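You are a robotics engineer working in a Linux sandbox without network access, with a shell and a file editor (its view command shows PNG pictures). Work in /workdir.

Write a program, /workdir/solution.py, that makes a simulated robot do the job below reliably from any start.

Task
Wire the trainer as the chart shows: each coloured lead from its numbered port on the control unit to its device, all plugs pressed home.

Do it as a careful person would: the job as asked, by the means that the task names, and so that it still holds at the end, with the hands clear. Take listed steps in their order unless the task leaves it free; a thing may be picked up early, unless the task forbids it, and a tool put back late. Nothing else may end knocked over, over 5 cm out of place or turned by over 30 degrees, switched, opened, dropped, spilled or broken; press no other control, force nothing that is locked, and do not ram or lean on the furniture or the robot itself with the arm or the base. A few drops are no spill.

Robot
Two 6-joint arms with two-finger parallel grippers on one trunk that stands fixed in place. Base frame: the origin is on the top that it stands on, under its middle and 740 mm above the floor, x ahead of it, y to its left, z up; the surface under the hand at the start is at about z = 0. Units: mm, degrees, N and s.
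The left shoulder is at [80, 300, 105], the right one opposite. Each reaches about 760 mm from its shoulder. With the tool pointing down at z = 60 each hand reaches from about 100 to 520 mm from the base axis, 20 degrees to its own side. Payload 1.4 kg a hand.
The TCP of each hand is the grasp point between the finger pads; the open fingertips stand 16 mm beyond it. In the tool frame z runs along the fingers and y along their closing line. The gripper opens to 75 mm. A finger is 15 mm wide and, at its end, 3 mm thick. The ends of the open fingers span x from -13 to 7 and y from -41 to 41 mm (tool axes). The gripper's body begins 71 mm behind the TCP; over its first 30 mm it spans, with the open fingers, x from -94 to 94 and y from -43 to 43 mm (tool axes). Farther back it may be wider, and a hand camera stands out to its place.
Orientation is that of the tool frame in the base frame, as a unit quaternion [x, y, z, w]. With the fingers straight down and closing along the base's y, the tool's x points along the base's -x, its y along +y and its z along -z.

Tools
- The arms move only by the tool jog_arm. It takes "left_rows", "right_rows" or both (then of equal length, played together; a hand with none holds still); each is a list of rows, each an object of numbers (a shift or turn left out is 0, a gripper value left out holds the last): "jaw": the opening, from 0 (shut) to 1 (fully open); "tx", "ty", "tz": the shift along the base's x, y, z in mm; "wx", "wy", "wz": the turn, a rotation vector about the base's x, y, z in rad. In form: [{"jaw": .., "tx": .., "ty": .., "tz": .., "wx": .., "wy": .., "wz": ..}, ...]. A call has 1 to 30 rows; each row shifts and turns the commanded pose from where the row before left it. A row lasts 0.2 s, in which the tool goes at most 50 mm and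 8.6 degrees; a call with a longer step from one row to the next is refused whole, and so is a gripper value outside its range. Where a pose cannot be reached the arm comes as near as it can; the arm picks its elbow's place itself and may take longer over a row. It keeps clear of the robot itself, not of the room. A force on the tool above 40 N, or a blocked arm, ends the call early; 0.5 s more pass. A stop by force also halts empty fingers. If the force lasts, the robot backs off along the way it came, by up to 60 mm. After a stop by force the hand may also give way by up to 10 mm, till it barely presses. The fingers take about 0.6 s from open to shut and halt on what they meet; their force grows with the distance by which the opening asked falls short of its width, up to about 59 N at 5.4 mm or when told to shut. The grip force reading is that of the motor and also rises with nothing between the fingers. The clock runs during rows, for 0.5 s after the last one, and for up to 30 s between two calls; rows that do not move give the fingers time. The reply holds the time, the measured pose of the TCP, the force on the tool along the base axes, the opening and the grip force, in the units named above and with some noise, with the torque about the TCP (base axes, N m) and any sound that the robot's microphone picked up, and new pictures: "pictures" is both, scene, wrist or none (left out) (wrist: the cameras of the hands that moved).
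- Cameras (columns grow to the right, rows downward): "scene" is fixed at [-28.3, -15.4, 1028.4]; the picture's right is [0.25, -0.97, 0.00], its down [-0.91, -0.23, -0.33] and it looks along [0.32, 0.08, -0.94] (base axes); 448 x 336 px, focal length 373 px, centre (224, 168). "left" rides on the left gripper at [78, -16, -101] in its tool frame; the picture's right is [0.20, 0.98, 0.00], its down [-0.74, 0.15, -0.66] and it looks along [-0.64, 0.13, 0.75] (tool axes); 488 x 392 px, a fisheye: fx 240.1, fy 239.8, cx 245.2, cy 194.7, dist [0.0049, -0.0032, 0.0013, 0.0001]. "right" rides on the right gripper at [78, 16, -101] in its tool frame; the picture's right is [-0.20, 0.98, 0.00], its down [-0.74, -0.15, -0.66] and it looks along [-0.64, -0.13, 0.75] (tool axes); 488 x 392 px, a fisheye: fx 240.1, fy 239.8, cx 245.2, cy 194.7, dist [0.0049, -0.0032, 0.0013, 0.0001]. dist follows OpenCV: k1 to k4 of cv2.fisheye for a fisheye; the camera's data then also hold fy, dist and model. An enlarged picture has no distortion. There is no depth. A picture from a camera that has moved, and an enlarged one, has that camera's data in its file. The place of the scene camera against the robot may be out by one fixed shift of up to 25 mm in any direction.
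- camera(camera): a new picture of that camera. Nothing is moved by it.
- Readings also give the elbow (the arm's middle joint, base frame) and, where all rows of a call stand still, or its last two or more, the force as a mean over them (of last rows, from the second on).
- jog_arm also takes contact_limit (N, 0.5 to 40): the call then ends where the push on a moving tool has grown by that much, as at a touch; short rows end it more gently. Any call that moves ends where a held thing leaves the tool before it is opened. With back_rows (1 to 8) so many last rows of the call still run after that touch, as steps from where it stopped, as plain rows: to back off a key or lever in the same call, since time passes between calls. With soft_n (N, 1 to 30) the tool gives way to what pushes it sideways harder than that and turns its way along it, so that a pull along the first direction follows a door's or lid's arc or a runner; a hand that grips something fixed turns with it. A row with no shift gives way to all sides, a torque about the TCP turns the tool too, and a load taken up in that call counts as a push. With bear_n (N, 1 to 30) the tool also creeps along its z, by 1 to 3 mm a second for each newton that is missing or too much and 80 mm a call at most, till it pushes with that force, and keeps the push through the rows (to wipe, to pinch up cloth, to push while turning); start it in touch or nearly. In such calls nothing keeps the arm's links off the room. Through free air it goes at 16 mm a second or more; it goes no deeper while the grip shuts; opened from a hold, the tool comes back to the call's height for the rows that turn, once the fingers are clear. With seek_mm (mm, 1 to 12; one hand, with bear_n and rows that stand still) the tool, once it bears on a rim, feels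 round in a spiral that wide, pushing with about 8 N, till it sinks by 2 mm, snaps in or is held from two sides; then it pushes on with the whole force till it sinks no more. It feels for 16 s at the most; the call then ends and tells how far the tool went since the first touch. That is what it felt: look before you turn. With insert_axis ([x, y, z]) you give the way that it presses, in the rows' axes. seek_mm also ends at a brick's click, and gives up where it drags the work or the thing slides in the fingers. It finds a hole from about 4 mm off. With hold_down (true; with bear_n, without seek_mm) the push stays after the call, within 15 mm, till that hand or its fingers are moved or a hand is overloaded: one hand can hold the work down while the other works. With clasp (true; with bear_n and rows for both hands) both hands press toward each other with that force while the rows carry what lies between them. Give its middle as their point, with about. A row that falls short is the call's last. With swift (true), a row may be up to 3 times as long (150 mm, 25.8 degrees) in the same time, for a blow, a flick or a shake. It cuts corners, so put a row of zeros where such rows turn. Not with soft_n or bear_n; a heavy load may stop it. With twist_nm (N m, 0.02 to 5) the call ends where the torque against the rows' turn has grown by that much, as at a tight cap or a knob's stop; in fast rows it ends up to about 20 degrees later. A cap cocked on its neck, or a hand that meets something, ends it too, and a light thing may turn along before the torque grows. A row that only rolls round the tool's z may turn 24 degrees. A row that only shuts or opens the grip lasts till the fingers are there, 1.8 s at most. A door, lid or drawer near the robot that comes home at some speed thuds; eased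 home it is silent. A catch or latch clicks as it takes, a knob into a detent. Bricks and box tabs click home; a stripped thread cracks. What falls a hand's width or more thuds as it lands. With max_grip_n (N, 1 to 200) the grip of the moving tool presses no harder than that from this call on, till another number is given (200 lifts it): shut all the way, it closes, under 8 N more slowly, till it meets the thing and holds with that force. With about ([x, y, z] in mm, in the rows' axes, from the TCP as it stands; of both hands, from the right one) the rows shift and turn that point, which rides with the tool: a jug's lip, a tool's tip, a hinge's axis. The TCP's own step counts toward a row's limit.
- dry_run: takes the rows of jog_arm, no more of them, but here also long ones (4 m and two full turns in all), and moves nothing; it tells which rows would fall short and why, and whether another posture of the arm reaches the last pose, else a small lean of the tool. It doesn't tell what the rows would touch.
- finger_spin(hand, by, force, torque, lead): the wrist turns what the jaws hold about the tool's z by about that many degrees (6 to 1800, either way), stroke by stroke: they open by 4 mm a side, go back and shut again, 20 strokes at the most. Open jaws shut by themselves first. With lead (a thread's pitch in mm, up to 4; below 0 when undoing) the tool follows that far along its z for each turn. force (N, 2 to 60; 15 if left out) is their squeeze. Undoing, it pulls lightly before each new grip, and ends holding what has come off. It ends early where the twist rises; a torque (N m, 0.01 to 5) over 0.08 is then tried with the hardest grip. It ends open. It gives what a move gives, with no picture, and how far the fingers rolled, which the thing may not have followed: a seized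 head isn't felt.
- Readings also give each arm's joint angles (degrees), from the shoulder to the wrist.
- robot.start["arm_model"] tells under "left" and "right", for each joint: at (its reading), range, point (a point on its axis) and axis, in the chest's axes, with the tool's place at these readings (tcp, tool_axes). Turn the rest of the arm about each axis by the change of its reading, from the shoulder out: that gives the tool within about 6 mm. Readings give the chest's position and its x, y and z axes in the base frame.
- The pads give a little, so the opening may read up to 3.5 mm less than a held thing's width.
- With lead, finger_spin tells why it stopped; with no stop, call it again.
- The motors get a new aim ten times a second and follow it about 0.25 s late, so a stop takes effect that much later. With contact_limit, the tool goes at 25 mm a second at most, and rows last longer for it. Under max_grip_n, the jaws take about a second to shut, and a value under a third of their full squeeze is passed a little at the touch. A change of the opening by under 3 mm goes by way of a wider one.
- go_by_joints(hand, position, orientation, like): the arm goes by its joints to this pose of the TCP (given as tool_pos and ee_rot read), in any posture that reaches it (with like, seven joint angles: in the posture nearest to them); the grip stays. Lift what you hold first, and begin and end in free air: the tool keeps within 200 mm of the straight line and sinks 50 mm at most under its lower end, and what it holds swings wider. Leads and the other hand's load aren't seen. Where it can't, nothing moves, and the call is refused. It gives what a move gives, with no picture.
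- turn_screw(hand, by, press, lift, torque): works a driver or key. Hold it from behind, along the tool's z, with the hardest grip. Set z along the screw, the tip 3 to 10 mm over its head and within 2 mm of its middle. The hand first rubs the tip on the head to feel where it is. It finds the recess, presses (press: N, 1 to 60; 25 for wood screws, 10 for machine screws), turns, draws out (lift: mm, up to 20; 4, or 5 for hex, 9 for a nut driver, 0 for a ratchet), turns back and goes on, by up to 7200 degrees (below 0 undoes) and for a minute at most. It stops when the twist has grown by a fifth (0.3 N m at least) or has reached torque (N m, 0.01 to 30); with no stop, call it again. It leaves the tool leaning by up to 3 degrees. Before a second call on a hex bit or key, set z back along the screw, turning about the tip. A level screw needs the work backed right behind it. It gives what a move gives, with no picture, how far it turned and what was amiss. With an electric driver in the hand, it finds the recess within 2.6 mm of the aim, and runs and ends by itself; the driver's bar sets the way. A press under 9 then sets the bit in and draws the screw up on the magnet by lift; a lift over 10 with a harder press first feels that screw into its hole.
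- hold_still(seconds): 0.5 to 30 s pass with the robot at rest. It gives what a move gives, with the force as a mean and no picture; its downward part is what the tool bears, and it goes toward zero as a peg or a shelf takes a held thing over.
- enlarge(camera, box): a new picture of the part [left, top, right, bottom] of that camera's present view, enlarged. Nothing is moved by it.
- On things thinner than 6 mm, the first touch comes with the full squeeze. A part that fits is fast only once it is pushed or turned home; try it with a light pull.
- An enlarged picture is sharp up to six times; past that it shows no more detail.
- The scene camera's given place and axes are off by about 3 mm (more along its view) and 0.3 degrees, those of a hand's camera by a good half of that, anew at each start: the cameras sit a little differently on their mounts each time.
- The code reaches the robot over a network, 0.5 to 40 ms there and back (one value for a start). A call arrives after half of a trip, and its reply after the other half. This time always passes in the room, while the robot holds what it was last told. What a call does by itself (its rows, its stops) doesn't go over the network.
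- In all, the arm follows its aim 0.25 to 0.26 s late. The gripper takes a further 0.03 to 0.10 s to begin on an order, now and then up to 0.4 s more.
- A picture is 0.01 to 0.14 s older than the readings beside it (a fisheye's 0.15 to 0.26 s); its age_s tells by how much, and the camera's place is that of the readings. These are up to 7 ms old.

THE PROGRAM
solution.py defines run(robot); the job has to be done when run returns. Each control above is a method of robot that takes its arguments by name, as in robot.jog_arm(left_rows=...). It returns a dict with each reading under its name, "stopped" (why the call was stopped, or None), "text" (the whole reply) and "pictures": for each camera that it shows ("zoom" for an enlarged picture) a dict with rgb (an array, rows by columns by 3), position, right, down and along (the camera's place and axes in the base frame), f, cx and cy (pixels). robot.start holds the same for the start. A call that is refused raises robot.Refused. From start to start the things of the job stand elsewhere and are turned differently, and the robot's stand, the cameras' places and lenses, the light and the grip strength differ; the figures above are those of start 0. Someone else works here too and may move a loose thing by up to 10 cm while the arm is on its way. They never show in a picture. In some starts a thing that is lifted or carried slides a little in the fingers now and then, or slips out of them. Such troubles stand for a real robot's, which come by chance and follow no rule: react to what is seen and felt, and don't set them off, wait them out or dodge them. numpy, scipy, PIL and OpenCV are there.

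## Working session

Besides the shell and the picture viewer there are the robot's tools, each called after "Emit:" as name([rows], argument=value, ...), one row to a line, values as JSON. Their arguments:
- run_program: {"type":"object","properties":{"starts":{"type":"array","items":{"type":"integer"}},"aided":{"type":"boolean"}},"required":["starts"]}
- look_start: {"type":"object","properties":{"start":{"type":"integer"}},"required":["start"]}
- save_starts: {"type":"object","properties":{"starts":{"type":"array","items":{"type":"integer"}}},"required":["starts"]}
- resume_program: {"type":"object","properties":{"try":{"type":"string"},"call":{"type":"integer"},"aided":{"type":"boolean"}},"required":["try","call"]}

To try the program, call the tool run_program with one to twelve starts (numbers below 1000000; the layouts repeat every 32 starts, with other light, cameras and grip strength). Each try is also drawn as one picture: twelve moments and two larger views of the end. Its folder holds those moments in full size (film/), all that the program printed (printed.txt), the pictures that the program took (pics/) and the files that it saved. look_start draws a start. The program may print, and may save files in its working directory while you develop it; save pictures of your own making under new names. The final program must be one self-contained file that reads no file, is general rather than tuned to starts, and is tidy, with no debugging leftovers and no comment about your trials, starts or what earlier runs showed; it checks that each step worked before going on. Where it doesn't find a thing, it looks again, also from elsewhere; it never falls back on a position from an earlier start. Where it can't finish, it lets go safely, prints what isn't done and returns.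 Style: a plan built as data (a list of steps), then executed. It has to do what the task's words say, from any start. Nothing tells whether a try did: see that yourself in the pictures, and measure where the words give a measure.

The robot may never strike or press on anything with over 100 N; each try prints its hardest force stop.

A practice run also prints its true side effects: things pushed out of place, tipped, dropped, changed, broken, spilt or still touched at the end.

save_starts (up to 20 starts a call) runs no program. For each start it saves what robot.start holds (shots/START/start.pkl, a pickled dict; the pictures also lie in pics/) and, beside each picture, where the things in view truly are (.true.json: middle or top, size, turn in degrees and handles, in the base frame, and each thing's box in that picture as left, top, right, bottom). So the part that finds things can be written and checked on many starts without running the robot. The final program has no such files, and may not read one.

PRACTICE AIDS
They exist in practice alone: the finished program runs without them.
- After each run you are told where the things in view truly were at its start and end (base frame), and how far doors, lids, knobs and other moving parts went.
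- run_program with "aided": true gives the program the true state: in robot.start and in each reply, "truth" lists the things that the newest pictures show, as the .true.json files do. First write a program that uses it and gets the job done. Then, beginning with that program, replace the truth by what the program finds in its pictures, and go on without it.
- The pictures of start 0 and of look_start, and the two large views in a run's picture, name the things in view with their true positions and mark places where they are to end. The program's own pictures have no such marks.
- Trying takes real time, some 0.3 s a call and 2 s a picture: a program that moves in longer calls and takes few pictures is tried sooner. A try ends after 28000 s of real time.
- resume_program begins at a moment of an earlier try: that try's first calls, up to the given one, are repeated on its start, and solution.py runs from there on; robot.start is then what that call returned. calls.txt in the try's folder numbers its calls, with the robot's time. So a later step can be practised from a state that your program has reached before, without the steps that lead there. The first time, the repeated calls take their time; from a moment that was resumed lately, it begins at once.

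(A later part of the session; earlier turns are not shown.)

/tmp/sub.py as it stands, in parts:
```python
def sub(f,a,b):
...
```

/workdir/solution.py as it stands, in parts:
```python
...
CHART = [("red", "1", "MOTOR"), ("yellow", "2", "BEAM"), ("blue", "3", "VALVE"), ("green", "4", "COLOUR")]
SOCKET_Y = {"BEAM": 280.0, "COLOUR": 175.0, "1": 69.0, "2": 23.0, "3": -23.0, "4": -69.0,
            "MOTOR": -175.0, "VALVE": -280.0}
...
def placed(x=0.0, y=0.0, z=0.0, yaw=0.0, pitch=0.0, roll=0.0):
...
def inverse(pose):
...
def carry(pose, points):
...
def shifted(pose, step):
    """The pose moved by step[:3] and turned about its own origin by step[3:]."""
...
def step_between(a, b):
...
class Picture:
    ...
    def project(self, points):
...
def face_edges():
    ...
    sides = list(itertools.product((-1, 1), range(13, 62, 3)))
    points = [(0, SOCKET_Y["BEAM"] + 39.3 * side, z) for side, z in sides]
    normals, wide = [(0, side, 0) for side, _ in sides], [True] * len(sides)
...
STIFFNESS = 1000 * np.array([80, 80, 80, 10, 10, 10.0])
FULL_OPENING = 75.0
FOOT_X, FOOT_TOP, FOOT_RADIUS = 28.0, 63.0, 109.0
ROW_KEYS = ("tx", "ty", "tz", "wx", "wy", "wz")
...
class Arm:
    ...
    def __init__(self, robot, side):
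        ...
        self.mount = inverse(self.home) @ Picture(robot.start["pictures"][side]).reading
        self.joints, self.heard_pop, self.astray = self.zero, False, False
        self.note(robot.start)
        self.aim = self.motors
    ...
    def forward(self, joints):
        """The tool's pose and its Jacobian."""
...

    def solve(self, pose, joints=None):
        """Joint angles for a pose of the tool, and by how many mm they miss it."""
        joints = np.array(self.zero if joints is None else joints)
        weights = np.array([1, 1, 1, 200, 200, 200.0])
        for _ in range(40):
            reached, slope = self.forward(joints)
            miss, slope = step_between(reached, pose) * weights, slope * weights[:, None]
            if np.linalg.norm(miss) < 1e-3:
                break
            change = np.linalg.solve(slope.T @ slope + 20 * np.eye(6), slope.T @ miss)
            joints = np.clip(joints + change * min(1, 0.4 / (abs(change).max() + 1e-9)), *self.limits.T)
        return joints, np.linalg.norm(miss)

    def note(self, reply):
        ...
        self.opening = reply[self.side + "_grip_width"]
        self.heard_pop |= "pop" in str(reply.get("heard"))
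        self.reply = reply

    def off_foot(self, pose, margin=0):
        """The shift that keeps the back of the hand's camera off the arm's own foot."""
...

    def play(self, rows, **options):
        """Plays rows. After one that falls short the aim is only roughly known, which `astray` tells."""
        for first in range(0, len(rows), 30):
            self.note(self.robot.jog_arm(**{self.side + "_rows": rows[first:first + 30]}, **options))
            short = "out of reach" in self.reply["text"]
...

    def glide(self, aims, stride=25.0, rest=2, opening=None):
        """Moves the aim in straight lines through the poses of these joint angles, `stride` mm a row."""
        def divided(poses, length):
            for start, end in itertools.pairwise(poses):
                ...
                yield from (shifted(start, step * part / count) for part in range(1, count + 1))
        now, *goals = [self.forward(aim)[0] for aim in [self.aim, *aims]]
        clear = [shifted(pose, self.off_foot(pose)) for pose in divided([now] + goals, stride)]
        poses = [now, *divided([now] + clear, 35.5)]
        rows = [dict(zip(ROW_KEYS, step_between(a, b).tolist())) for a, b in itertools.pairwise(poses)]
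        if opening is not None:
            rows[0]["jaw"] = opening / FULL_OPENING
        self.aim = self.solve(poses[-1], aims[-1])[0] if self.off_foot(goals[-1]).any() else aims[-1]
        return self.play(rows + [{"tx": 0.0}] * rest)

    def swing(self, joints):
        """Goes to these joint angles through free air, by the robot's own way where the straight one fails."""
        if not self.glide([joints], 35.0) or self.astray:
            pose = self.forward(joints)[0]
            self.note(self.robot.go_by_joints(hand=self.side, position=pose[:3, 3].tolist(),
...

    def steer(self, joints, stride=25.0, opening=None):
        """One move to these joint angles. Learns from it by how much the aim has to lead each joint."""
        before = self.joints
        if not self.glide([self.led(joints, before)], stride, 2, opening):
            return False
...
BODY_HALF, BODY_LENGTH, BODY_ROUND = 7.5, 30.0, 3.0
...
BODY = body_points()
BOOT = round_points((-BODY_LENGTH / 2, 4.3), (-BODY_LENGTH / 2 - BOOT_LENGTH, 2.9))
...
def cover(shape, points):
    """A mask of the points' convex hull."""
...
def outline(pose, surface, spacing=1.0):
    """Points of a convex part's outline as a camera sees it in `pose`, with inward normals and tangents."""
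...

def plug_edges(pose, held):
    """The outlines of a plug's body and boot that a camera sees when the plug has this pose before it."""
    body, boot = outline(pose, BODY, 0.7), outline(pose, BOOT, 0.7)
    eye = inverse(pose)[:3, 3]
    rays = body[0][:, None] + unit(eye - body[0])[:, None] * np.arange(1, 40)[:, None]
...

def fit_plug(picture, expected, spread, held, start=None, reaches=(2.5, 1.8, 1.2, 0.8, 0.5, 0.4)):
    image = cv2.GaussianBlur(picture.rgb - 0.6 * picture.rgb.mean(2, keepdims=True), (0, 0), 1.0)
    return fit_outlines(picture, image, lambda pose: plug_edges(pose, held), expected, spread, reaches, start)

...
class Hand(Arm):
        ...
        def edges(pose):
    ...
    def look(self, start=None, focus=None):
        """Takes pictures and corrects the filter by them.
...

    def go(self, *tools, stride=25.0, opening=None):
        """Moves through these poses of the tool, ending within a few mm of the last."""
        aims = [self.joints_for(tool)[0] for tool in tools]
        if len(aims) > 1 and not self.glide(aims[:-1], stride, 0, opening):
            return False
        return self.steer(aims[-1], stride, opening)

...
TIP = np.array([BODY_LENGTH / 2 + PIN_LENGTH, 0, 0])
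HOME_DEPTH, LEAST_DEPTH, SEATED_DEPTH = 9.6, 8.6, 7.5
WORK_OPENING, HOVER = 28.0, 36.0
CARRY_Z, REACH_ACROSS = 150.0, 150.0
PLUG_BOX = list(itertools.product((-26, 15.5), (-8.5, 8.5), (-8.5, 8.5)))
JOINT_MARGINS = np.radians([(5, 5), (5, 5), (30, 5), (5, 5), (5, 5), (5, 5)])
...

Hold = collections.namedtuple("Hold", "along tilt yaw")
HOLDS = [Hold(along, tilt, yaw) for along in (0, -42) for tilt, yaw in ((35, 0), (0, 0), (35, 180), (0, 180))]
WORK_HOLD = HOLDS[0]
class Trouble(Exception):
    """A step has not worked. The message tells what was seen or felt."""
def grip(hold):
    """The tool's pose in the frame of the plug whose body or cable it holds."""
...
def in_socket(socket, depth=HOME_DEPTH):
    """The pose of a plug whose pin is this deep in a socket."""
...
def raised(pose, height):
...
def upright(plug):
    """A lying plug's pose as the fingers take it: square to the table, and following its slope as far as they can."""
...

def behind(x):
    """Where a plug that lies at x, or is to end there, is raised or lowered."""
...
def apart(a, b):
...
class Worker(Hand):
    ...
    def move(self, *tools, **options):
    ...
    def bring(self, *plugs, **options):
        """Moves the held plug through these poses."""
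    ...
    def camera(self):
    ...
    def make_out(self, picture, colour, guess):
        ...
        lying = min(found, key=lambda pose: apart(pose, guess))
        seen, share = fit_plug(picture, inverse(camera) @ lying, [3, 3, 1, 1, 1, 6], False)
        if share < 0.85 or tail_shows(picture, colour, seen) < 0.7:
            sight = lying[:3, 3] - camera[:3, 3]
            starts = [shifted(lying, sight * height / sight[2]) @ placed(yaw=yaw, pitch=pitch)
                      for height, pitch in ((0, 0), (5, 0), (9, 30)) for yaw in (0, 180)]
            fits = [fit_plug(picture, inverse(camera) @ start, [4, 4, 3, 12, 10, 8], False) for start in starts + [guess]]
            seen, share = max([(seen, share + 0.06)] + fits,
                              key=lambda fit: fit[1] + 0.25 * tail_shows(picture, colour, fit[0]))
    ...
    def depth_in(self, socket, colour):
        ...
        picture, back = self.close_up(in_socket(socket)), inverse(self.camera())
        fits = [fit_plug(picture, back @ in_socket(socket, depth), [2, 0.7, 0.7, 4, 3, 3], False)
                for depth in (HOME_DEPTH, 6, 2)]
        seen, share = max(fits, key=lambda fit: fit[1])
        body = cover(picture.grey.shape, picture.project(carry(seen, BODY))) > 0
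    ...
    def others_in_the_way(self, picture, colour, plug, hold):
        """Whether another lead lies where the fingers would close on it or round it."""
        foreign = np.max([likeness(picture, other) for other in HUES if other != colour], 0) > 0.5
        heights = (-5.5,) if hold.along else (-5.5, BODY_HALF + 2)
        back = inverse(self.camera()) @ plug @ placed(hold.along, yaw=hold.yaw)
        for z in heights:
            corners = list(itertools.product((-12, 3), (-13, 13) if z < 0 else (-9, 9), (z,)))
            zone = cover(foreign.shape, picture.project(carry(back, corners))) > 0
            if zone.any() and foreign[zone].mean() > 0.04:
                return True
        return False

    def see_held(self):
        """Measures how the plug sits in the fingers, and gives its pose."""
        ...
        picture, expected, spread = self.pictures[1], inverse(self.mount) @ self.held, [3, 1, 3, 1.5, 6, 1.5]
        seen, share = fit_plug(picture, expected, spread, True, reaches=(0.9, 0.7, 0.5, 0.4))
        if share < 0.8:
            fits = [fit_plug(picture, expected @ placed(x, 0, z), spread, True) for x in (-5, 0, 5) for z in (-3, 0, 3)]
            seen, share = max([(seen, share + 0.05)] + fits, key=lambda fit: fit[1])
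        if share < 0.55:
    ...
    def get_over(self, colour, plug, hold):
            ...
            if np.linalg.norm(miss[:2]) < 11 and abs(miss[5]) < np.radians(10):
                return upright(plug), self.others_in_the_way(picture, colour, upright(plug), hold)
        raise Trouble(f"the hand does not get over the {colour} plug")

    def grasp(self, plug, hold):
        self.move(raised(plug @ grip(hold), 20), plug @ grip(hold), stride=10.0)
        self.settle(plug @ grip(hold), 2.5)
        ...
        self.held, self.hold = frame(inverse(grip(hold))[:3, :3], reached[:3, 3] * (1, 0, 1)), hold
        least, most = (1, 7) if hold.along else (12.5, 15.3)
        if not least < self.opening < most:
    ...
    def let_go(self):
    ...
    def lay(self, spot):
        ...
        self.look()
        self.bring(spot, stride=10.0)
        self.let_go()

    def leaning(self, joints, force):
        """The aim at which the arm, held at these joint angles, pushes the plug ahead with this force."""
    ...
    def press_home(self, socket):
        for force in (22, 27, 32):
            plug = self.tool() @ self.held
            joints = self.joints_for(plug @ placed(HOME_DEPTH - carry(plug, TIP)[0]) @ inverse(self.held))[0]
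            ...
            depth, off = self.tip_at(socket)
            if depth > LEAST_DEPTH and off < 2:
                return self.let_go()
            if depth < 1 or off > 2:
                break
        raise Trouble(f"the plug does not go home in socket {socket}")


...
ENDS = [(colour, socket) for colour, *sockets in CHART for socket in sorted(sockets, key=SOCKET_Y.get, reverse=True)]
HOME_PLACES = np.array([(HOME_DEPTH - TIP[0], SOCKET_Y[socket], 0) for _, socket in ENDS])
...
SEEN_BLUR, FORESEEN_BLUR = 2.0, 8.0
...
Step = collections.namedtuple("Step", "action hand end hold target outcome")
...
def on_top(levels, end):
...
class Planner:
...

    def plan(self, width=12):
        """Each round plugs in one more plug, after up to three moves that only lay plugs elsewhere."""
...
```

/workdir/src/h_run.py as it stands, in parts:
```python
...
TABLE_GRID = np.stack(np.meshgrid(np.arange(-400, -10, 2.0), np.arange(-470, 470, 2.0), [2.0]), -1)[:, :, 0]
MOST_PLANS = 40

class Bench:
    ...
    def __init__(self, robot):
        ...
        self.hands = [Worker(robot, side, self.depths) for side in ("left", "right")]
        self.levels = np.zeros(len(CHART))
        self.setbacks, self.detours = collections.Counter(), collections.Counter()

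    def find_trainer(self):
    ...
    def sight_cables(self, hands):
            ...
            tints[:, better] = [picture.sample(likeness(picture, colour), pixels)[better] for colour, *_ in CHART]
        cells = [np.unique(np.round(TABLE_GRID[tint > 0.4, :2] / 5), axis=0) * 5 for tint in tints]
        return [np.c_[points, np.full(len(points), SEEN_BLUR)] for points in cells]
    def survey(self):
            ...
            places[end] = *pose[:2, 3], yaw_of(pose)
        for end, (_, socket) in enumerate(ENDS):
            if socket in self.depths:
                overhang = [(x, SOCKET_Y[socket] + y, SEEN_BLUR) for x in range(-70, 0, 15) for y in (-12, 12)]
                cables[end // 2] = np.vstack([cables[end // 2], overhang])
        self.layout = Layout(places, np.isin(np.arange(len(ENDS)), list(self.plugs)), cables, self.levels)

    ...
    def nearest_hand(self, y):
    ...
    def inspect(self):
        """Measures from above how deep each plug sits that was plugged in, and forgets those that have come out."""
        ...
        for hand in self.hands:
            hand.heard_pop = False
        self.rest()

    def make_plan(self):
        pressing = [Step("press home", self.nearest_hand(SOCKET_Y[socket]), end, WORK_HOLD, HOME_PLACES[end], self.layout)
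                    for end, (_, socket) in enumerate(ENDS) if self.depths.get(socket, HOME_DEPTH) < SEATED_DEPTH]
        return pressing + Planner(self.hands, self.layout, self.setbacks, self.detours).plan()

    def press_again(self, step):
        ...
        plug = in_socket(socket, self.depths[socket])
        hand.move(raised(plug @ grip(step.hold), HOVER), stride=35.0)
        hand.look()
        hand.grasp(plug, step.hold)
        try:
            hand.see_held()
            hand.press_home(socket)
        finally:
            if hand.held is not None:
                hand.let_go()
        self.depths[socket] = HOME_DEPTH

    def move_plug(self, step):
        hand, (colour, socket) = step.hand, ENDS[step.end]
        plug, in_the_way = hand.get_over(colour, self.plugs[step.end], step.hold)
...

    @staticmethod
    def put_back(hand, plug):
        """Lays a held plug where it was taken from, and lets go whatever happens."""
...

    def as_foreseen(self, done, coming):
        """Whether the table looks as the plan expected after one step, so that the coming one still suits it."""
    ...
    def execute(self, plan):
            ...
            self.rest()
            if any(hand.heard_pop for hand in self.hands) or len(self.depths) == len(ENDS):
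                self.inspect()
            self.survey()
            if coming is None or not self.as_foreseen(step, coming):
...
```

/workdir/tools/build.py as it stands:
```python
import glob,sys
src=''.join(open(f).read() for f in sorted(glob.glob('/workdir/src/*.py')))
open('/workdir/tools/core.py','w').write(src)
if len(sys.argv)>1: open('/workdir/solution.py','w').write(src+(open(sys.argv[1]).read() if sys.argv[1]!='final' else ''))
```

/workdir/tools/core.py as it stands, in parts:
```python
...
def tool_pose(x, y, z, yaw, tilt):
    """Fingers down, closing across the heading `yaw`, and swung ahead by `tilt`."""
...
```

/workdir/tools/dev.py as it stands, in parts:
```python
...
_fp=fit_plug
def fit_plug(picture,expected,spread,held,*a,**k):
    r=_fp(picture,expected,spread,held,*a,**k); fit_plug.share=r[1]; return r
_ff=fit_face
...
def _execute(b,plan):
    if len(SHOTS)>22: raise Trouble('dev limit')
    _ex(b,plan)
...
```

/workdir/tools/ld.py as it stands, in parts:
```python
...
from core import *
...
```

```bash
cd /workdir; cat /tmp/sub.py; cat > /tmp/e1.py <<'EOF'
import sys; sys.path.insert(0,'/tmp')
from sub import sub
# ---- arm
sub('c_arm','''    def solve(self, pose, joints=None):
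        """Joint angles for a pose of the tool, and by how many mm they miss it."""
        joints = np.array(self.zero if joints is None else joints)
        weights = np.array([1, 1, 1, 200, 200, 200.0])
        for _ in range(40):
            reached, slope = self.forward(joints)
            miss, slope = step_between(reached, pose) * weights, slope * weights[:, None]
            if np.linalg.norm(miss) < 1e-3:
                break
            change = np.linalg.solve(slope.T @ slope + 20 * np.eye(6), slope.T @ miss)
            joints = np.clip(joints + change * min(1, 0.4 / (abs(change).max() + 1e-9)), *self.limits.T)
        return joints, np.linalg.norm(miss)
''','''    def solve(self, pose, joints=None, margin=0.0):
        """Joint angles that come as near to a pose as their limits allow, and by how many mm they miss it."""
        low, high = (self.limits + (margin, -margin)).T
        joints = np.clip(self.zero if joints is None else joints, low, high)
        weights = np.array([1, 1, 1, 100, 100, 100.0])
        for _ in range(40):
            reached, slope = self.forward(joints)
            miss, slope = step_between(reached, pose) * weights, slope * weights[:, None]
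            slope[:, np.where(slope.T @ miss < 0, joints <= low, joints >= high)] = 0
            change = np.linalg.solve(slope.T @ slope + 20 * np.eye(6), slope.T @ miss)
            if abs(change).max() < 3e-6:
                break
            joints = np.clip(joints + change * min(1, 0.4 / abs(change).max()), low, high)
        return joints, np.linalg.norm(miss)
''')
sub('c_arm','''        self.joints, self.heard_pop, self.astray = self.zero, False, False
''','''        self.joints, self.sounds, self.astray = self.zero, set(), False
''')
sub('c_arm','''        self.heard_pop |= "pop" in str(reply.get("heard"))
''','''        self.sounds |= {sound for sound in ("snap", "pop") if sound in str(reply.get("heard"))}
''')
sub('c_arm','''        """Moves the aim in straight lines through the poses of these joint angles, `stride` mm a row."""
''','''        """Moves the aim through the poses of these joint angles, `stride` mm a row, as straight as the arm can."""
''')
sub('c_arm','''        now, *goals = [self.forward(aim)[0] for aim in [self.aim, *aims]]
        clear = [shifted(pose, self.off_foot(pose)) for pose in divided([now] + goals, stride)]
        poses = [now, *divided([now] + clear, 35.5)]
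        rows = [dict(zip(ROW_KEYS, step_between(a, b).tolist())) for a, b in itertools.pairwise(poses)]
        if opening is not None:
            rows[0]["jaw"] = opening / FULL_OPENING
        self.aim = self.solve(poses[-1], aims[-1])[0] if self.off_foot(goals[-1]).any() else aims[-1]
        return self.play(rows + [{"tx": 0.0}] * rest)
''','''        goals = [self.forward(aim)[0] for aim in [self.aim, *aims]]
        way = goals[:1]
        for pose in divided(goals, stride):
            self.aim = self.solve(shifted(pose, self.off_foot(pose)), self.aim, LIMIT_MARGIN)[0]
            way.append(self.forward(self.aim)[0])
        steps = [step_between(a, b) for a, b in itertools.pairwise([way[0], *divided(way, 35.5)])]
        return self.play([dict(zip(ROW_KEYS, step.tolist())) for step in steps] + [{"tx": 0.0}] * rest)
''')
sub('c_arm','def glide(self, aims, stride=25.0, rest=2, opening=None):','def glide(self, aims, stride=25.0, rest=2):')
sub('c_arm','''        if not self.glide([joints], 35.0) or self.astray:
''','''        if not self.glide([joints], 35.0) or self.astray or abs(self.aim - joints).max() > 0.1:
''')
sub('c_arm','def steer(self, joints, stride=25.0, opening=None):','def steer(self, joints, stride=25.0):')
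sub('c_arm','stride, 2, opening):','stride):')
sub('c_arm','''    def play(self, rows, **options):''','''    def play(self, rows):''')
sub('c_arm','''rows[first:first + 30]}, **options))''','''rows[first:first + 30]}))''')
sub('c_arm','''FULL_OPENING = 75.0
''','''LIMIT_MARGIN = np.radians(1.5)
FULL_OPENING = 75.0
''')
sub('e_hand','def go(self, *tools, stride=25.0, opening=None):','def go(self, *tools, stride=25.0):')
sub('e_hand','self.glide(aims[:-1], stride, 0, opening)','self.glide(aims[:-1], stride, 0)')
sub('e_hand','self.steer(aims[-1], stride, opening)','self.steer(aims[-1], stride)')
# ---- face
sub('b_face','''(0, SOCKET_Y["BEAM"] + 39.3 * side, z)''','''(2, SOCKET_Y["BEAM"] + 39.55 * side, z)''')
# ---- rolled plugs
sub('d_plug','''def plug_edges(pose, held):
    """The outlines of a plug's body and boot that a camera sees when the plug has this pose before it."""
    body, boot = outline(pose, BODY, 0.7), outline(pose, BOOT, 0.7)
''','''def plug_edges(pose, held, roll):
    """The outlines of a plug's body and boot that a camera sees when the plug has this pose before it."""
    body, boot = outline(pose, carry(placed(roll=roll), BODY), 0.7), outline(pose, BOOT, 0.7)
''')
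sub('d_plug','''def fit_plug(picture, expected, spread, held, start=None, reaches=(2.5, 1.8, 1.2, 0.8, 0.5, 0.4)):
''','''def fit_plug(picture, expected, spread, held=False, roll=0, reaches=(2.5, 1.8, 1.2, 0.8, 0.5, 0.4)):
''')
sub('d_plug','''lambda pose: plug_edges(pose, held), expected, spread, reaches, start)''','''lambda pose: plug_edges(pose, held, roll), expected, spread, reaches)''')
sub('f_work','HOME_DEPTH, LEAST_DEPTH, SEATED_DEPTH = 9.6, 8.6, 7.5','HOME_DEPTH, SEATED_DEPTH, SNAP_DEPTH, HOLDING_DEPTH = 9.6, 8.8, 7.0, 4.0')
sub('f_work','''[3, 3, 1, 1, 1, 6], False)''','''[3, 3, 1, 1, 1, 6])''')
sub('f_work','''            starts = [shifted(lying, sight * height / sight[2]) @ placed(yaw=yaw, pitch=pitch)
                      for height, pitch in ((0, 0), (5, 0), (9, 30)) for yaw in (0, 180)]
            fits = [fit_plug(picture, inverse(camera) @ start, [4, 4, 3, 12, 10, 8], False) for start in starts + [guess]]
''','''            starts = [shifted(lying, sight * height / sight[2]) @ placed(0, 0, 0, yaw, pitch, roll)
                      for height, pitch, roll in ((0, 0, 0), (2, 0, 45), (5, 0, 0), (9, 30, 0)) for yaw in (0, 180)]
            fits = [fit_plug(picture, inverse(camera) @ start, [4, 4, 3, 12, 10, 8]) for start in starts + [guess]]
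''')
sub('f_work','''        fits = [fit_plug(picture, back @ in_socket(socket, depth), [2, 0.7, 0.7, 4, 3, 3], False)
                for depth in (HOME_DEPTH, 6, 2)]
''','''        fits = [fit_plug(picture, back @ in_socket(socket, depth) @ placed(roll=roll), [2, 0.7, 0.7, 8, 3, 3])
                for depth in (HOME_DEPTH, 6, 2) for roll in (0, -22, 22, 45)]
''')
sub('f_work','''        heights = (-5.5,) if hold.along else (-5.5, BODY_HALF + 2)
        back = inverse(self.camera()) @ plug @ placed(hold.along, yaw=hold.yaw)
        for z in heights:
            corners = list(itertools.product((-12, 3), (-13, 13) if z < 0 else (-9, 9), (z,)))
            zone = cover(foreign.shape, picture.project(carry(back, corners))) > 0
            if zone.any() and foreign[zone].mean() > 0.04:
                return True
''','''        back = inverse(self.camera()) @ plug @ placed(hold.along, yaw=hold.yaw)
        for *box, most in CABLE_ZONES if hold.along else BODY_ZONES:
            zone = cover(foreign.shape, picture.project(carry(back, list(itertools.product(*box))))) > 0
            if zone.any() and foreign[zone].mean() > most:
                return True
''')
sub('f_work','''Hold = collections.namedtuple(''','''# Zones round the place of a pinch as x, y and z, each with the share of it that other leads may cover.
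BODY_ZONES = [((-17, 6), (-6, 6), (9.5,), 0.04), ((-12, 3), (-18, 18), (0,), 0.2)]
CABLE_ZONES = [((-12, 3), (-13, 13), (-5.5,), 0.04)]

Hold = collections.namedtuple(''')
sub('f_work','''        seen, share = fit_plug(picture, expected, spread, True, reaches=(0.9, 0.7, 0.5, 0.4))
        if share < 0.8:
            fits = [fit_plug(picture, expected @ placed(x, 0, z), spread, True) for x in (-5, 0, 5) for z in (-3, 0, 3)]
''','''        roll = 45 if self.opening > FLAT_WIDTH else 0
        seen, share = fit_plug(picture, expected, spread, True, roll, (0.9, 0.7, 0.5, 0.4))
        if share < 0.8:
            fits = [fit_plug(picture, expected @ placed(x, 0, z), spread, True, roll)
                    for x in (-5, 0, 5) for z in (-3, 0, 3)]
''')
sub('f_work','''WORK_OPENING, HOVER = 28.0, 36.0
''','''WORK_OPENING, HOVER = 28.0, 36.0
FLAT_WIDTH, DIAGONAL_WIDTH = 15.5, 19.3
''')
sub('f_work','''                return upright(plug), self.others_in_the_way(picture, colour, upright(plug), hold)
''','''                return plug, self.others_in_the_way(picture, colour, upright(plug), hold)
''')
sub('f_work','''    def grasp(self, plug, hold):
        self.move(''','''    def grasp(self, plug, hold, rolled):
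        """Closes the fingers on a plug or its cable. A plug that is `rolled` may be taken across its edges."""
        self.move(''')
sub('f_work','''(1, 7) if hold.along else (12.5, 15.3)''','''(1, 7) if hold.along else (12.5, DIAGONAL_WIDTH if rolled else FLAT_WIDTH)''')
sub('f_work','''def behind(x):''','''def on_edge(plug):
    """Whether a plug is rolled so far that it does not lie on one of its flats."""
    return abs(plug[2, 1:3]).min() > np.sin(np.radians(12))


def behind(x):''')
sub('f_work','''        self.bring(spot, stride=10.0)
        self.let_go()
''','''        tool = spot @ inverse(self.held)
        self.move(raised(tool, max(LOWEST_RELEASE - tool[2, 3], 0)), stride=10.0)
        self.let_go()
''')
sub('f_work','CARRY_Z, REACH_ACROSS = 150.0, 150.0','CARRY_Z, LOWEST_RELEASE, REACH_ACROSS = 150.0, 20.0, 150.0')
sub('f_work','''        for force in (22, 27, 32):
''','''        """Presses the held plug in, harder each time, and lets it go. Gives how deep it then sits."""
        self.sounds.discard("snap")
        for force in (22, 27, 32):
''')
sub('f_work','''            if depth > LEAST_DEPTH and off < 2:
                return self.let_go()
            if depth < 1 or off > 2:
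                break
        raise Trouble(f"the plug does not go home in socket {socket}")
''','''            if depth < 1 or off > 2.5:
                break
            if depth > (SNAP_DEPTH if "snap" in self.sounds else SEATED_DEPTH):
                self.let_go()
                return HOME_DEPTH
        if depth < HOLDING_DEPTH:
            raise Trouble(f"the plug does not go home in socket {socket}")
        self.let_go()
        return min(depth, SNAP_DEPTH)
''')
# ---- run
sub('h_run','''        self.levels = np.zeros(len(CHART))
        self.setbacks, self.detours = collections.Counter(), collections.Counter()
''','''        self.under = ~np.eye(len(CHART), dtype=bool)
        self.setbacks, self.detours, self.presses = (collections.Counter() for _ in range(3))
''')
sub('h_run','''TABLE_GRID[tint > 0.4, :2] / 5), axis=0) * 5 for''','''TABLE_GRID[tint > 0.4, :2] / 8), axis=0) * 8 for''')
sub('h_run','''        for end, (_, socket) in enumerate(ENDS):
            if socket in self.depths:
                overhang = [(x, SOCKET_Y[socket] + y, SEEN_BLUR) for x in range(-70, 0, 15) for y in (-12, 12)]
                cables[end // 2] = np.vstack([cables[end // 2], overhang])
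''','')
sub('h_run','cables, self.levels)','cables, self.under)')
sub('h_run','''            hand.heard_pop = False
''','''            hand.sounds.clear()
''')
sub('h_run','''        pressing = [Step("press home", self.nearest_hand(SOCKET_Y[socket]), end, WORK_HOLD, HOME_PLACES[end], self.layout)
                    for end, (_, socket) in enumerate(ENDS) if self.depths.get(socket, HOME_DEPTH) < SEATED_DEPTH]
''','''        pressing = [Step("press home", self.nearest_hand(SOCKET_Y[socket]), end, WORK_HOLD, HOME_PLACES[end], self.layout)
                    for end, (_, socket) in enumerate(ENDS)
                    if self.depths.get(socket, HOME_DEPTH) < SEATED_DEPTH and self.presses[socket] < MOST_PRESSES]
''')
sub('h_run','MOST_PLANS = 40','MOST_PLANS, MOST_PRESSES = 40, 3')
sub('h_run','''        hand.move(raised(plug @ grip(step.hold), HOVER), stride=35.0)
        hand.look()
        hand.grasp(plug, step.hold)
        try:
            hand.see_held()
            hand.press_home(socket)
        finally:
            if hand.held is not None:
                hand.let_go()
        self.depths[socket] = HOME_DEPTH
''','''        self.presses[socket] += 1
        hand.move(raised(plug @ grip(step.hold), HOVER), stride=35.0)
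        hand.look()
        hand.grasp(plug, step.hold, rolled=True)
        try:
            hand.see_held()
            self.depths[socket] = hand.press_home(socket)
        finally:
            if hand.held is not None:
                hand.let_go()
''')
sub('h_run','''        hand.grasp(plug, step.hold)
        self.levels = on_top(self.levels, step.end)
''','''        hand.grasp(upright(plug), step.hold, on_edge(plug))
        self.under = self.under | step.outcome.under
''')
sub('h_run','''                hand.press_home(socket)
                self.depths[socket] = HOME_DEPTH
                self.detours.clear()
        except Trouble:
            if hand.held is not None:
                self.put_back(hand, plug)
            raise
''','''                self.depths[socket] = hand.press_home(socket)
                self.detours.clear()
        except Trouble:
            if hand.held is not None:
                hand.put_back(upright(plug))
            raise
        self.under = step.outcome.under
''')
s=open('/workdir/src/h_run.py').read()
i=s.index('    @staticmethod\n    def put_back'); j=s.index('    def as_foreseen')
open('/workdir/src/h_run.py','w').write(s[:i]+s[j:])
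sub('f_work','''    def leaning(self, joints, force):''','''    def put_back(self, plug):
        """Lays the held plug where it was taken from, or else straight below, and lets go whatever happens."""
        now = self.tool() @ self.held
        clear = shifted(now, [min(0, -60 - now[0, 3]), 0, 0])
        height = max(now[2, 3], min(CARRY_Z, apart(now, plug)))
        way = [clear, raised(clear, height - now[2, 3]), raised(plug @ placed(-25), height - plug[2, 3]), raised(plug, 20)]
        self.go(*[pose @ inverse(self.held) for pose in way])
        tool = self.tool()
        self.go(raised(tool, min(LOWEST_RELEASE + 4 - tool[2, 3], 0)), stride=12.0)
        self.let_go()

    def leaning(self, joints, force):''')
sub('h_run','''            if any(hand.heard_pop for hand in self.hands) or len(self.depths) == len(ENDS):
                self.inspect()
''','''            if (any("pop" in hand.sounds for hand in self.hands) or len(self.depths) == len(ENDS)
                    or self.depths.get(ENDS[step.end][1], HOME_DEPTH) < SEATED_DEPTH):
                self.inspect()
''')
sub('g_plan','def plan(self, width=12):','def plan(self, width=10):')
EOF
python3 /tmp/e1.py; sed -i 's/^def fit_plug(picture,expected,spread,held,\*a,\*\*k):/def fit_plug(*a,**k):/; s/r=_fp(picture,expected,spread,held,\*a,\*\*k)/r=_fp(*a,**k)/; s/def _grasp(s,plug,hold): \(.*\); _gr(s,plug,hold)/def _grasp(s,plug,hold,rolled): \1; _gr(s,plug,hold,rolled)/; s/len(SHOTS)>22/len(SHOTS)>26/' tools/dev.py; python3 tools/build.py tools/dev.py; python3 -m pyflakes solution.py 2>/dev/null | head; grep -n "LEAST_DEPTH\|heard_pop\|levels\|on_top" solution.py; cat tools/t_plan.py; grep -h "heard" runs/033*/log.txt 2>/dev/null | sed 's/[0-9]*//' | sort | uniq -c | sort -rn | head; ls
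```

```text
def sub(f,a,b):
    f='/workdir/src/'+f+'.py'; s=open(f).read(); assert s.count(a)==1,(f,s.count(a),a); open(f,'w').write(s.replace(a,b))
from ld import *
TR=pickle.load(open('/workdir/view/trainer.pkl','rb'))
def setup(s):
    class R: start=pickle.load(open(f'/workdir/shots/{s}/start.pkl','rb'))
    hands=[Worker(R,k,{}) for k in ('left','right')]; x0,y0,_=TR[s]; x0=444 if x0<470 else 494
    for h in hands: h.trainer=placed(x0,y0)
    t=json.load(open(f'/workdir/shots/{s}/pics/000_scene.true.json'))['things']
    for k in ('left','right'): t+=json.load(open(f'/workdir/shots/{s}/pics/000_{k}.true.json'))['things']
    P=[]
    for c,_,_ in CHART:
        v=sorted({(min(a['centre'][0]-x0,-35),a['centre'][1]-y0,(a['yaw']+180)%180-90) for a in t if a['name']==c+' plug'},key=lambda p:-p[1])
        if len(v)!=2: return None,None
        P+=v
    P=np.array(P); C=cable_course(P[0::2],P[1::2]); C[...,2]=SEEN_BLUR
    return hands,Layout(P,np.ones(8,bool),list(C),~np.eye(4,dtype=bool))

def show(plan): return ' '.join(f"{p.hand.side[0].upper()}:{ENDS[p.end][0][0]}"+(ENDS[p.end][1][:2] if p.action=='plug in' else f"{'lr'[p.end%2]}({p.target[0]:.0f},{p.target[1]:.0f})")+('' if p.hold==WORK_HOLD else str(tuple(p.hold))) for p in plan)
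def one(s):
    hands,L=setup(s)
    if L is None: return f'{s} missing'
    o=''
    for w in (12,):
        t=time.time(); P=Planner(hands,L,collections.Counter(),collections.Counter()); plan=P.plan(w)
        o+=f"{s} y{hands[0].trainer[1,3]:.0f} w{w} n{len(plan)} c{P.cost:.1f} t{time.time()-t:.0f} {show(plan)}\n"
    return o[:-1]
if __name__=='__main__':
    import multiprocessing as mp
    for r in mp.Pool(2).imap(one,map(int,sys.argv[1:])): print(r,flush=True)
      1     969 ['heard: pop']
      1     957 ['heard: snap']
      1     942 ['heard: pop']
      1     930 ['heard: snap']
      1     908 ['heard: snap']
      1     853 ['heard: snap']
      1     848 ['heard: pop']
      1     841 ['heard: pop']
      1     836 ['heard: snap']
      1     829 ['heard: snap']
pics
runs
shots
solution.py
src
src_032
start0
tools
view
```

```bash
cd /workdir/tools; sed -i 's/for w in (12,)/for w in (10,)/' t_plan.py; OMP_NUM_THREADS=1 python3 t_plan.py 0 2 6 8; cat > /tmp/t_ik.py <<'EOF'
import sys; sys.path.insert(0,'/workdir/tools')
from t_plan import *
hands,L=setup(0); h=hands[0]
class RR:
    def jog_arm(s,left_rows):
        print(len(left_rows),max(np.linalg.norm([r.get(k,0) for k in ('tx','ty','tz')]) for r in left_rows),max(np.degrees(np.linalg.norm([r.get(k,0) for k in ('wx','wy','wz')])) for r in left_rows)); r=dict(h.reply); r['text']=''; r['stopped']=None; return r
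h.robot=RR()
for v in [REST,PARK]+VIEWPOINTS+TABLE_VIEWS+[REST]:
    j,m=h.solve(tool_pose(*v)); t=time.time(); h.glide([j],35); print(v,f'{m:.3f}',np.degrees(j).round(),f'{abs(h.aim-j).max():.5f} {time.time()-t:.2f}')
EOF
python3 /tmp/t_ik.py
```

```text
0 y40 w10 n12 c22.4 t17 L:br(-105,180) L:gCO L:g4 R:rMO L:r1 L:br(-140,-180) R:b3 R:yl(-70,-120) R:bVA L:yl(-105,90) R:y2 L:yBE
2 y38 w10 n15 c20.3 t21 L:bl(-105,300) L:br(-175,240) L:rr(-140,0) L:r1 R:yl(-175,-120) L:gCO L:gr(-140,120) R:rMO L:g4 L:yl(-105,90) R:y2 L:yBE L:br(-105,-90) L:b3 R:bVA
6 y83 w10 n14 c20.3 t20 L:rr(-105,30) L:br(-175,240) L:rMO L:rl(-70,-120) L:gCO L:g4 L:r1 R:yl(-140,60) L:y2 L:yBE L:bl(-70,300) L:br(-105,-90) L:b3 R:bVA
8 y-106 w10 n13 c19.1 t17 L:br(-140,180) R:yl(-140,-270) R:rr(-175,-30) R:r1 R:gCO R:g4 R:rMO R:br(-105,-90) R:b3 R:bVA R:yl(-105,90) R:y2 L:yBE
8 29.73639460868274 5.309121885512054
(255, 290, 220, -25, 19) 0.000 [  1. -19.  98.  84.  83. -22.] 0.00000 0.01
8 22.62312424289256 7.791047196225281
(230, 420, 250, 20, 32) 0.000 [-40. -25.  97.  78.  80. -17.] 0.00000 0.01
10 34.397763438934156 2.9115613319965794
(270, 150, 215, 0, 20) 0.000 [ 38.  -7.  90.  81. 102.  36.] 0.00000 0.02
7 28.17800425356695 5.003934863234499
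(255, 290, 220, -25, 19) 0.000 [  1. -19.  98.  84.  83. -22.] 0.00000 0.01
7 30.1496274299972 5.922571374453013
(230, 150, 170, 0, 3) 0.000 [36. -4. 98. 84. 92. 36.] 0.00000 0.01
10 32.16170553726117 2.5761699236382603
(290, 400, 180, 20, 8) 0.000 [-23.  -1.  92.  81.  90.  -3.] 0.00000 0.02
11 21.343746924493896 7.893911496526331
(210, 230, 140, -50, -5) 0.000 [ 31. -10. 111.  83.  92. -19.] 0.00000 0.02
8 12.49999196797176 8.334893524975998
(235, 300, 150, 0, -4) 0.000 [ -0.  -8. 107.  85.  90.  -0.] 0.00000 0.01
5 33.333331808438025 3.499974699197976e-05
(235, 200, 150, 0, -4) 0.000 [ 23.  -3. 103.  84.  88.  23.] 0.00000 0.01
8 31.677637271411268 5.000001455424644
(230, 390, 150, 30, -4) 0.000 [-28.  -4. 104.  84.  90.   2.] 0.00000 0.01
10 15.57491947653426 7.408437986206967
(255, 290, 220, -25, 19) 0.000 [  1. -19.  98.  84.  83. -22.] 0.00000 0.02
```

Emit:
run_program(starts=[0,2,6,8])

```text
start 0: the program ran to its end; ended at 1392 s after 1114 calls; force stops 0; side effects: none; picture: runs/034_start0/film.png
truly, at the start (base frame, mm): red patch lead middle [268.0, 76.0, 5.0]; red plug middle [379.0, 145.0, 8.0], turned -76.0 degrees; red plug middle [385.0, 65.0, 8.0], turned -76.0 degrees; yellow patch lead middle [293.0, -268.0, 3.0]; yellow plug middle [386.0, -184.0, 8.0], turned -67.0 degrees; yellow plug middle [417.0, -258.0, 8.0], turned -66.0 degrees; blue patch lead middle [253.0, 217.0, 3.0]; blue plug middle [365.0, 271.0, 8.0], turned -83.0 degrees; blue plug middle [376.0, 192.0, 8.0], turned -83.0 degrees; green patch lead middle [265.0, -31.0, 4.0]; green plug middle [384.0, -62.0, 8.0], turned -123.0 degrees; green plug middle [343.0, -131.0, 8.0], turned -126.0 degrees; yellow block middle [405.0, -465.0, 13.0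], turned -69.0 degrees; red block middle [305.0, -475.0, 13.0], turned -99.0 degrees; upper arm link middle [392.0, -627.0, 162.0], turned to 0.0 degrees (shut 0.0, open 90.0); arm turret middle [392.0, -627.0, 61.0], turned to -0.0 degrees (shut -30.0, open 90.0)
truly, at the end (base frame, mm): red patch lead middle [297.0, -2.0, 10.0]; red plug middle [430.0, 114.0, 34.0], turned -89.0 degrees; red plug middle [324.0, -185.0, 8.0], turned -159.0 degrees; yellow patch lead middle [267.0, 48.0, 11.0]; yellow plug middle [280.0, 144.0, 8.0], turned -66.0 degrees; yellow plug middle [430.0, 68.0, 34.0], turned -90.0 degrees; blue patch lead middle [253.0, 217.0, 3.0]; blue plug middle [365.0, 271.0, 8.0], turned -83.0 degrees; blue plug middle [376.0, 192.0, 8.0], turned -83.0 degrees; green patch lead middle [271.0, -185.0, 6.0]; green plug middle [344.0, -261.0, 9.0], turned 79.0 degrees; green plug middle [260.0, -175.0, 12.0], turned -27.0 degrees; red block middle [305.0, -475.0, 13.0], turned -99.0 degrees; yellow block middle [405.0, -465.0, 13.0], turned -69.0 degrees; upper arm link middle [392.0, -627.0, 162.0], turned to 0.0 degrees (shut 0.0, open 90.0); forearm link middle [393.0, -628.0, 267.0], turned to -0.0 degrees (shut 0.0, open 90.0)
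truly, parts that move: upper arm link turns from 0 (shut) to 90 (open) degrees: 0 at the start, 0 to 0 on the way, 0 at the end; arm turret turns from -30 (shut) to 90 (open) degrees: -0 at the start, -0 to -0 on the way, -0 at the end; forearm link turns from 0 (shut) to 90 (open) degrees: -0 at the start, -0 to -0 on the way, -0 at the end
Stopped: dev limit
Not done: red lead in socket MOTOR, yellow lead in socket BEAM, blue lead in socket 3, blue lead in socket VALVE, green lead in socket COLOUR, green lead in socket 4
steps 27 pics 571

start 2: the program ran to its end; ended at 1054 s after 956 calls; force stops 0; side effects: none; picture: runs/034_start2/film.png
truly, at the start (base frame, mm): red patch lead middle [275.0, 126.0, 3.0]; red plug middle [397.0, 152.0, 8.0], turned -97.0 degrees; red plug middle [388.0, 73.0, 8.0], turned -97.0 degrees; yellow patch lead middle [299.0, -137.0, 3.0]; yellow plug middle [422.0, -118.0, 8.0], turned -100.0 degrees; yellow plug middle [408.0, -197.0, 8.0], turned -100.0 degrees; blue patch lead middle [335.0, 273.0, 3.0]; blue plug middle [450.0, 319.0, 8.0], turned -87.0 degrees; blue plug middle [455.0, 239.0, 8.0], turned -87.0 degrees; green patch lead middle [320.0, -24.0, 3.0]; green plug middle [437.0, 19.0, 8.0], turned -88.0 degrees; green plug middle [440.0, -61.0, 8.0], turned -88.0 degrees; yellow block middle [455.0, -465.0, 13.0], turned -69.0 degrees; red block middle [355.0, -475.0, 13.0], turned -99.0 degrees; upper arm link middle [442.0, -627.0, 162.0], turned to 0.0 degrees (shut 0.0, open 90.0); arm turret middle [442.0, -627.0, 61.0], turned to -0.0 degrees (shut -30.0, open 90.0)
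truly, at the end (base frame, mm): red patch lead middle [379.0, -7.0, 14.0]; red plug middle [480.0, 114.0, 34.0], turned -90.0 degrees; red plug middle [480.0, -130.0, 34.0], turned -90.0 degrees; yellow patch lead middle [381.0, 195.0, 16.0]; yellow plug middle [480.0, 325.0, 34.0], turned -90.0 degrees; yellow plug middle [480.0, 68.0, 34.0], turned -90.0 degrees; blue patch lead middle [395.0, -108.0, 31.0]; blue plug middle [480.0, 22.0, 34.0], turned 91.0 degrees; blue plug middle [480.0, -235.0, 34.0], turned 90.0 degrees; green patch lead middle [379.0, 99.0, 14.0]; green plug middle [480.0, 220.0, 34.0], turned -90.0 degrees; green plug middle [480.0, -24.0, 34.0], turned -90.0 degrees; red block middle [355.0, -475.0, 13.0], turned -99.0 degrees; yellow block middle [455.0, -465.0, 13.0], turned -69.0 degrees; forearm link middle [443.0, -628.0, 267.0], turned to -0.0 degrees (shut 0.0, open 90.0); upper arm link middle [442.0, -627.0, 162.0], turned to 0.0 degrees (shut 0.0, open 90.0)
truly, parts that move: upper arm link turns from 0 (shut) to 90 (open) degrees: 0 at the start, 0 to 0 on the way, 0 at the end; arm turret turns from -30 (shut) to 90 (open) degrees: -0 at the start, -0 to -0 on the way, -0 at the end; forearm link turns from 0 (shut) to 90 (open) degrees: -0 at the start, -0 to -0 on the way, -0 at the end; suction wrist turns from 0 (shut) to 120 (open) degrees: 0 at the start, 0 to 0 on the way, 0 at the end
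All leads are wired as the chart shows.
steps 19 pics 503

start 6: the program ran to its end; ended at 764 s after 725 calls; force stops 0; side effects: none; picture: runs/034_start6/film.png
truly, at the start (base frame, mm): red patch lead middle [318.0, 120.0, 3.0]; red plug middle [427.0, 169.0, 8.0], turned -78.0 degrees; red plug middle [443.0, 91.0, 8.0], turned -78.0 degrees; yellow patch lead middle [245.0, -191.0, 3.0]; yellow plug middle [355.0, -132.0, 8.0], turned -80.0 degrees; yellow plug middle [368.0, -210.0, 8.0], turned -80.0 degrees; blue patch lead middle [242.0, 334.0, 3.0]; blue plug middle [349.0, 399.0, 8.0], turned -77.0 degrees; blue plug middle [366.0, 321.0, 8.0], turned -77.0 degrees; green patch lead middle [253.0, 36.0, 3.0]; green plug middle [371.0, 74.0, 8.0], turned -91.0 degrees; green plug middle [370.0, -6.0, 8.0], turned -91.0 degrees; yellow block middle [455.0, -415.0, 13.0], turned -69.0 degrees; red block middle [355.0, -425.0, 13.0], turned -99.0 degrees; upper arm link middle [442.0, -577.0, 162.0], turned to 0.0 degrees (shut 0.0, open 90.0); arm turret middle [442.0, -577.0, 61.0], turned to -0.0 degrees (shut -30.0, open 90.0)
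truly, at the end (base frame, mm): red patch lead middle [380.0, 44.0, 13.0]; red plug middle [480.0, 164.0, 34.0], turned -90.0 degrees; red plug middle [480.0, -80.0, 34.0], turned -90.0 degrees; yellow patch lead middle [382.0, 245.0, 16.0]; yellow plug middle [480.0, 375.0, 34.0], turned -90.0 degrees; yellow plug middle [480.0, 118.0, 34.0], turned -90.0 degrees; blue patch lead middle [381.0, -54.0, 16.0]; blue plug middle [480.0, 72.0, 34.0], turned -90.0 degrees; blue plug middle [480.0, -185.0, 34.0], turned -90.0 degrees; green patch lead middle [378.0, 149.0, 15.0]; green plug middle [480.0, 270.0, 34.0], turned -89.0 degrees; green plug middle [480.0, 26.0, 34.0], turned -91.0 degrees; red block middle [355.0, -425.0, 13.0], turned -99.0 degrees; yellow block middle [455.0, -415.0, 13.0], turned -69.0 degrees; forearm link middle [443.0, -578.0, 267.0], turned to -0.0 degrees (shut 0.0, open 90.0); upper arm link middle [442.0, -577.0, 162.0], turned to 0.0 degrees (shut 0.0, open 90.0)
truly, parts that move: upper arm link turns from 0 (shut) to 90 (open) degrees: 0 at the start, 0 to 0 on the way, 0 at the end; arm turret turns from -30 (shut) to 90 (open) degrees: -0 at the start, -0 to -0 on the way, -0 at the end; forearm link turns from 0 (shut) to 90 (open) degrees: -0 at the start, -0 to -0 on the way, -0 at the end; suction wrist turns from 0 (shut) to 120 (open) degrees: 0 at the start, 0 to 0 on the way, 0 at the end
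All leads are wired as the chart shows.
steps 14 pics 376

start 8: the program ran to its end; ended at 989 s after 913 calls; force stops 0; side effects: none; picture: runs/034_start8/film.png
truly, at the start (base frame, mm): red patch lead middle [277.0, -70.0, 3.0]; red plug middle [397.0, -37.0, 8.0], turned -93.0 degrees; red plug middle [392.0, -117.0, 8.0], turned -93.0 degrees; yellow patch lead middle [270.0, -391.0, 3.0]; yellow plug middle [386.0, -345.0, 8.0], turned -87.0 degrees; yellow plug middle [390.0, -425.0, 8.0], turned -87.0 degrees; blue patch lead middle [279.0, 75.0, 3.0]; blue plug middle [372.0, 158.0, 8.0], turned -67.0 degrees; blue plug middle [403.0, 84.0, 8.0], turned -67.0 degrees; green patch lead middle [278.0, -213.0, 3.0]; green plug middle [400.0, -190.0, 8.0], turned -98.0 degrees; green plug middle [389.0, -270.0, 8.0], turned -98.0 degrees; wiring chart middle [630.0, -141.0, 188.0], turned -88.0 degrees; yellow block middle [405.0, -615.0, 13.0], turned -69.0 degrees; red block middle [305.0, -625.0, 13.0], turned -99.0 degrees
truly, at the end (base frame, mm): red patch lead middle [329.0, -159.0, 15.0]; red plug middle [430.0, -36.0, 34.0], turned -90.0 degrees; red plug middle [430.0, -280.0, 34.0], turned -91.0 degrees; yellow patch lead middle [332.0, 45.0, 15.0]; yellow plug middle [430.0, 175.0, 33.0], turned -90.0 degrees; yellow plug middle [430.0, -82.0, 34.0], turned -90.0 degrees; blue patch lead middle [331.0, -254.0, 16.0]; blue plug middle [430.0, -128.0, 34.0], turned -90.0 degrees; blue plug middle [430.0, -385.0, 34.0], turned -90.0 degrees; green patch lead middle [332.0, -60.0, 12.0]; green plug middle [430.0, 70.0, 34.0], turned -90.0 degrees; green plug middle [430.0, -174.0, 34.0], turned -90.0 degrees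; red block middle [305.0, -625.0, 13.0], turned -99.0 degrees; wiring chart middle [630.0, -141.0, 188.0], turned -88.0 degrees; yellow block middle [405.0, -615.0, 13.0], turned -69.0 degrees
truly, parts that move: arm turret turns from -30 (shut) to 90 (open) degrees: -0 at the start, -0 to -0 on the way, -0 at the end; upper arm link turns from 0 (shut) to 90 (open) degrees: 0 at the start, 0 to 0 on the way, 0 at the end
All leads are wired as the chart shows.
steps 19 pics 472
```

```bash
cd /workdir; cat tools/sl.sh; tools/sl.sh 034_start0 | cut -c1-260 | head -120
```

```text
#!/bin/bash
# short log: sl.sh RUNDIR
grep -v '^    out\|^    jaws\|^    held\|^    grasp\|^  survey\|centre\|snap\|^PLAN\|^    depth' /workdir/runs/$1/log.txt | sed 's/ call / c/; s/ t [0-9]* real.*//' | cut -c1-170 | awk '/^STEP/{printf "%s%s %s %s p%s",(NR>1?" | ":""),$2,$3,$4,$6;next}{printf "\n%s\n",$0}' | grep -v '^$'
grep '^    depth' /workdir/runs/$1/log.txt | awk '{printf "%s:%s ",$4,$6}' | cut -c1-300; echo
  trainer 9 left True (451.2,24.1,0.0|-1) F614/0.89
  trainer 19 right True (449.3,56.6,0.0|-2) F495/0.98
 | 1 R:yl(-175,-210,0) c36 p27 | 2 R:yr(-140,-270,0) c76 p46 | 3 R:gl(-175,-120,0) c113 p65 | 4 R:gr(-175,-240,0) c152 p85 | 5 R:gr(-105,-300,0) c192 p106 | 6 R:rr(-105,-90,0) c231 p126 | 7 L:rl(-140,0,0) c270 p146 | 8 R:rr(-70,-120,0) c313 p170 | 9 L:rl(-105,
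END calls 1114 t 1388.1 pics 571 real 1998
```

```bash
cd /workdir; cat tools/st.py; python3 tools/st.py 034_start0 0 1 2 3 4 5 6 7 8 9 10 11 12 13 14 15
```

```text
import sys,cv2,numpy as np
im=cv2.imread(f'/workdir/runs/{sys.argv[1]}/steps.png'); H,W=294,560
ks=[int(k) for k in sys.argv[2:]] or range(im.shape[0]//H*3)
t=[im[k//3*H:k//3*H+H,k%3*W:k%3*W+W][:265,20:540].copy() for k in ks]
for a,k in zip(t,ks): a[:16,:200]=im[k//3*H:k//3*H+16,k%3*W:k%3*W+200]
t=[a for a in t if a.any()]; t+=[0*t[0]]*(-len(t)%4)
o=np.vstack([np.hstack(t[k:k+4]) for k in range(0,len(t),4)])
cv2.imwrite('/workdir/view/a.png',cv2.resize(o,None,fx=.85,fy=.85,interpolation=cv2.INTER_AREA))
```

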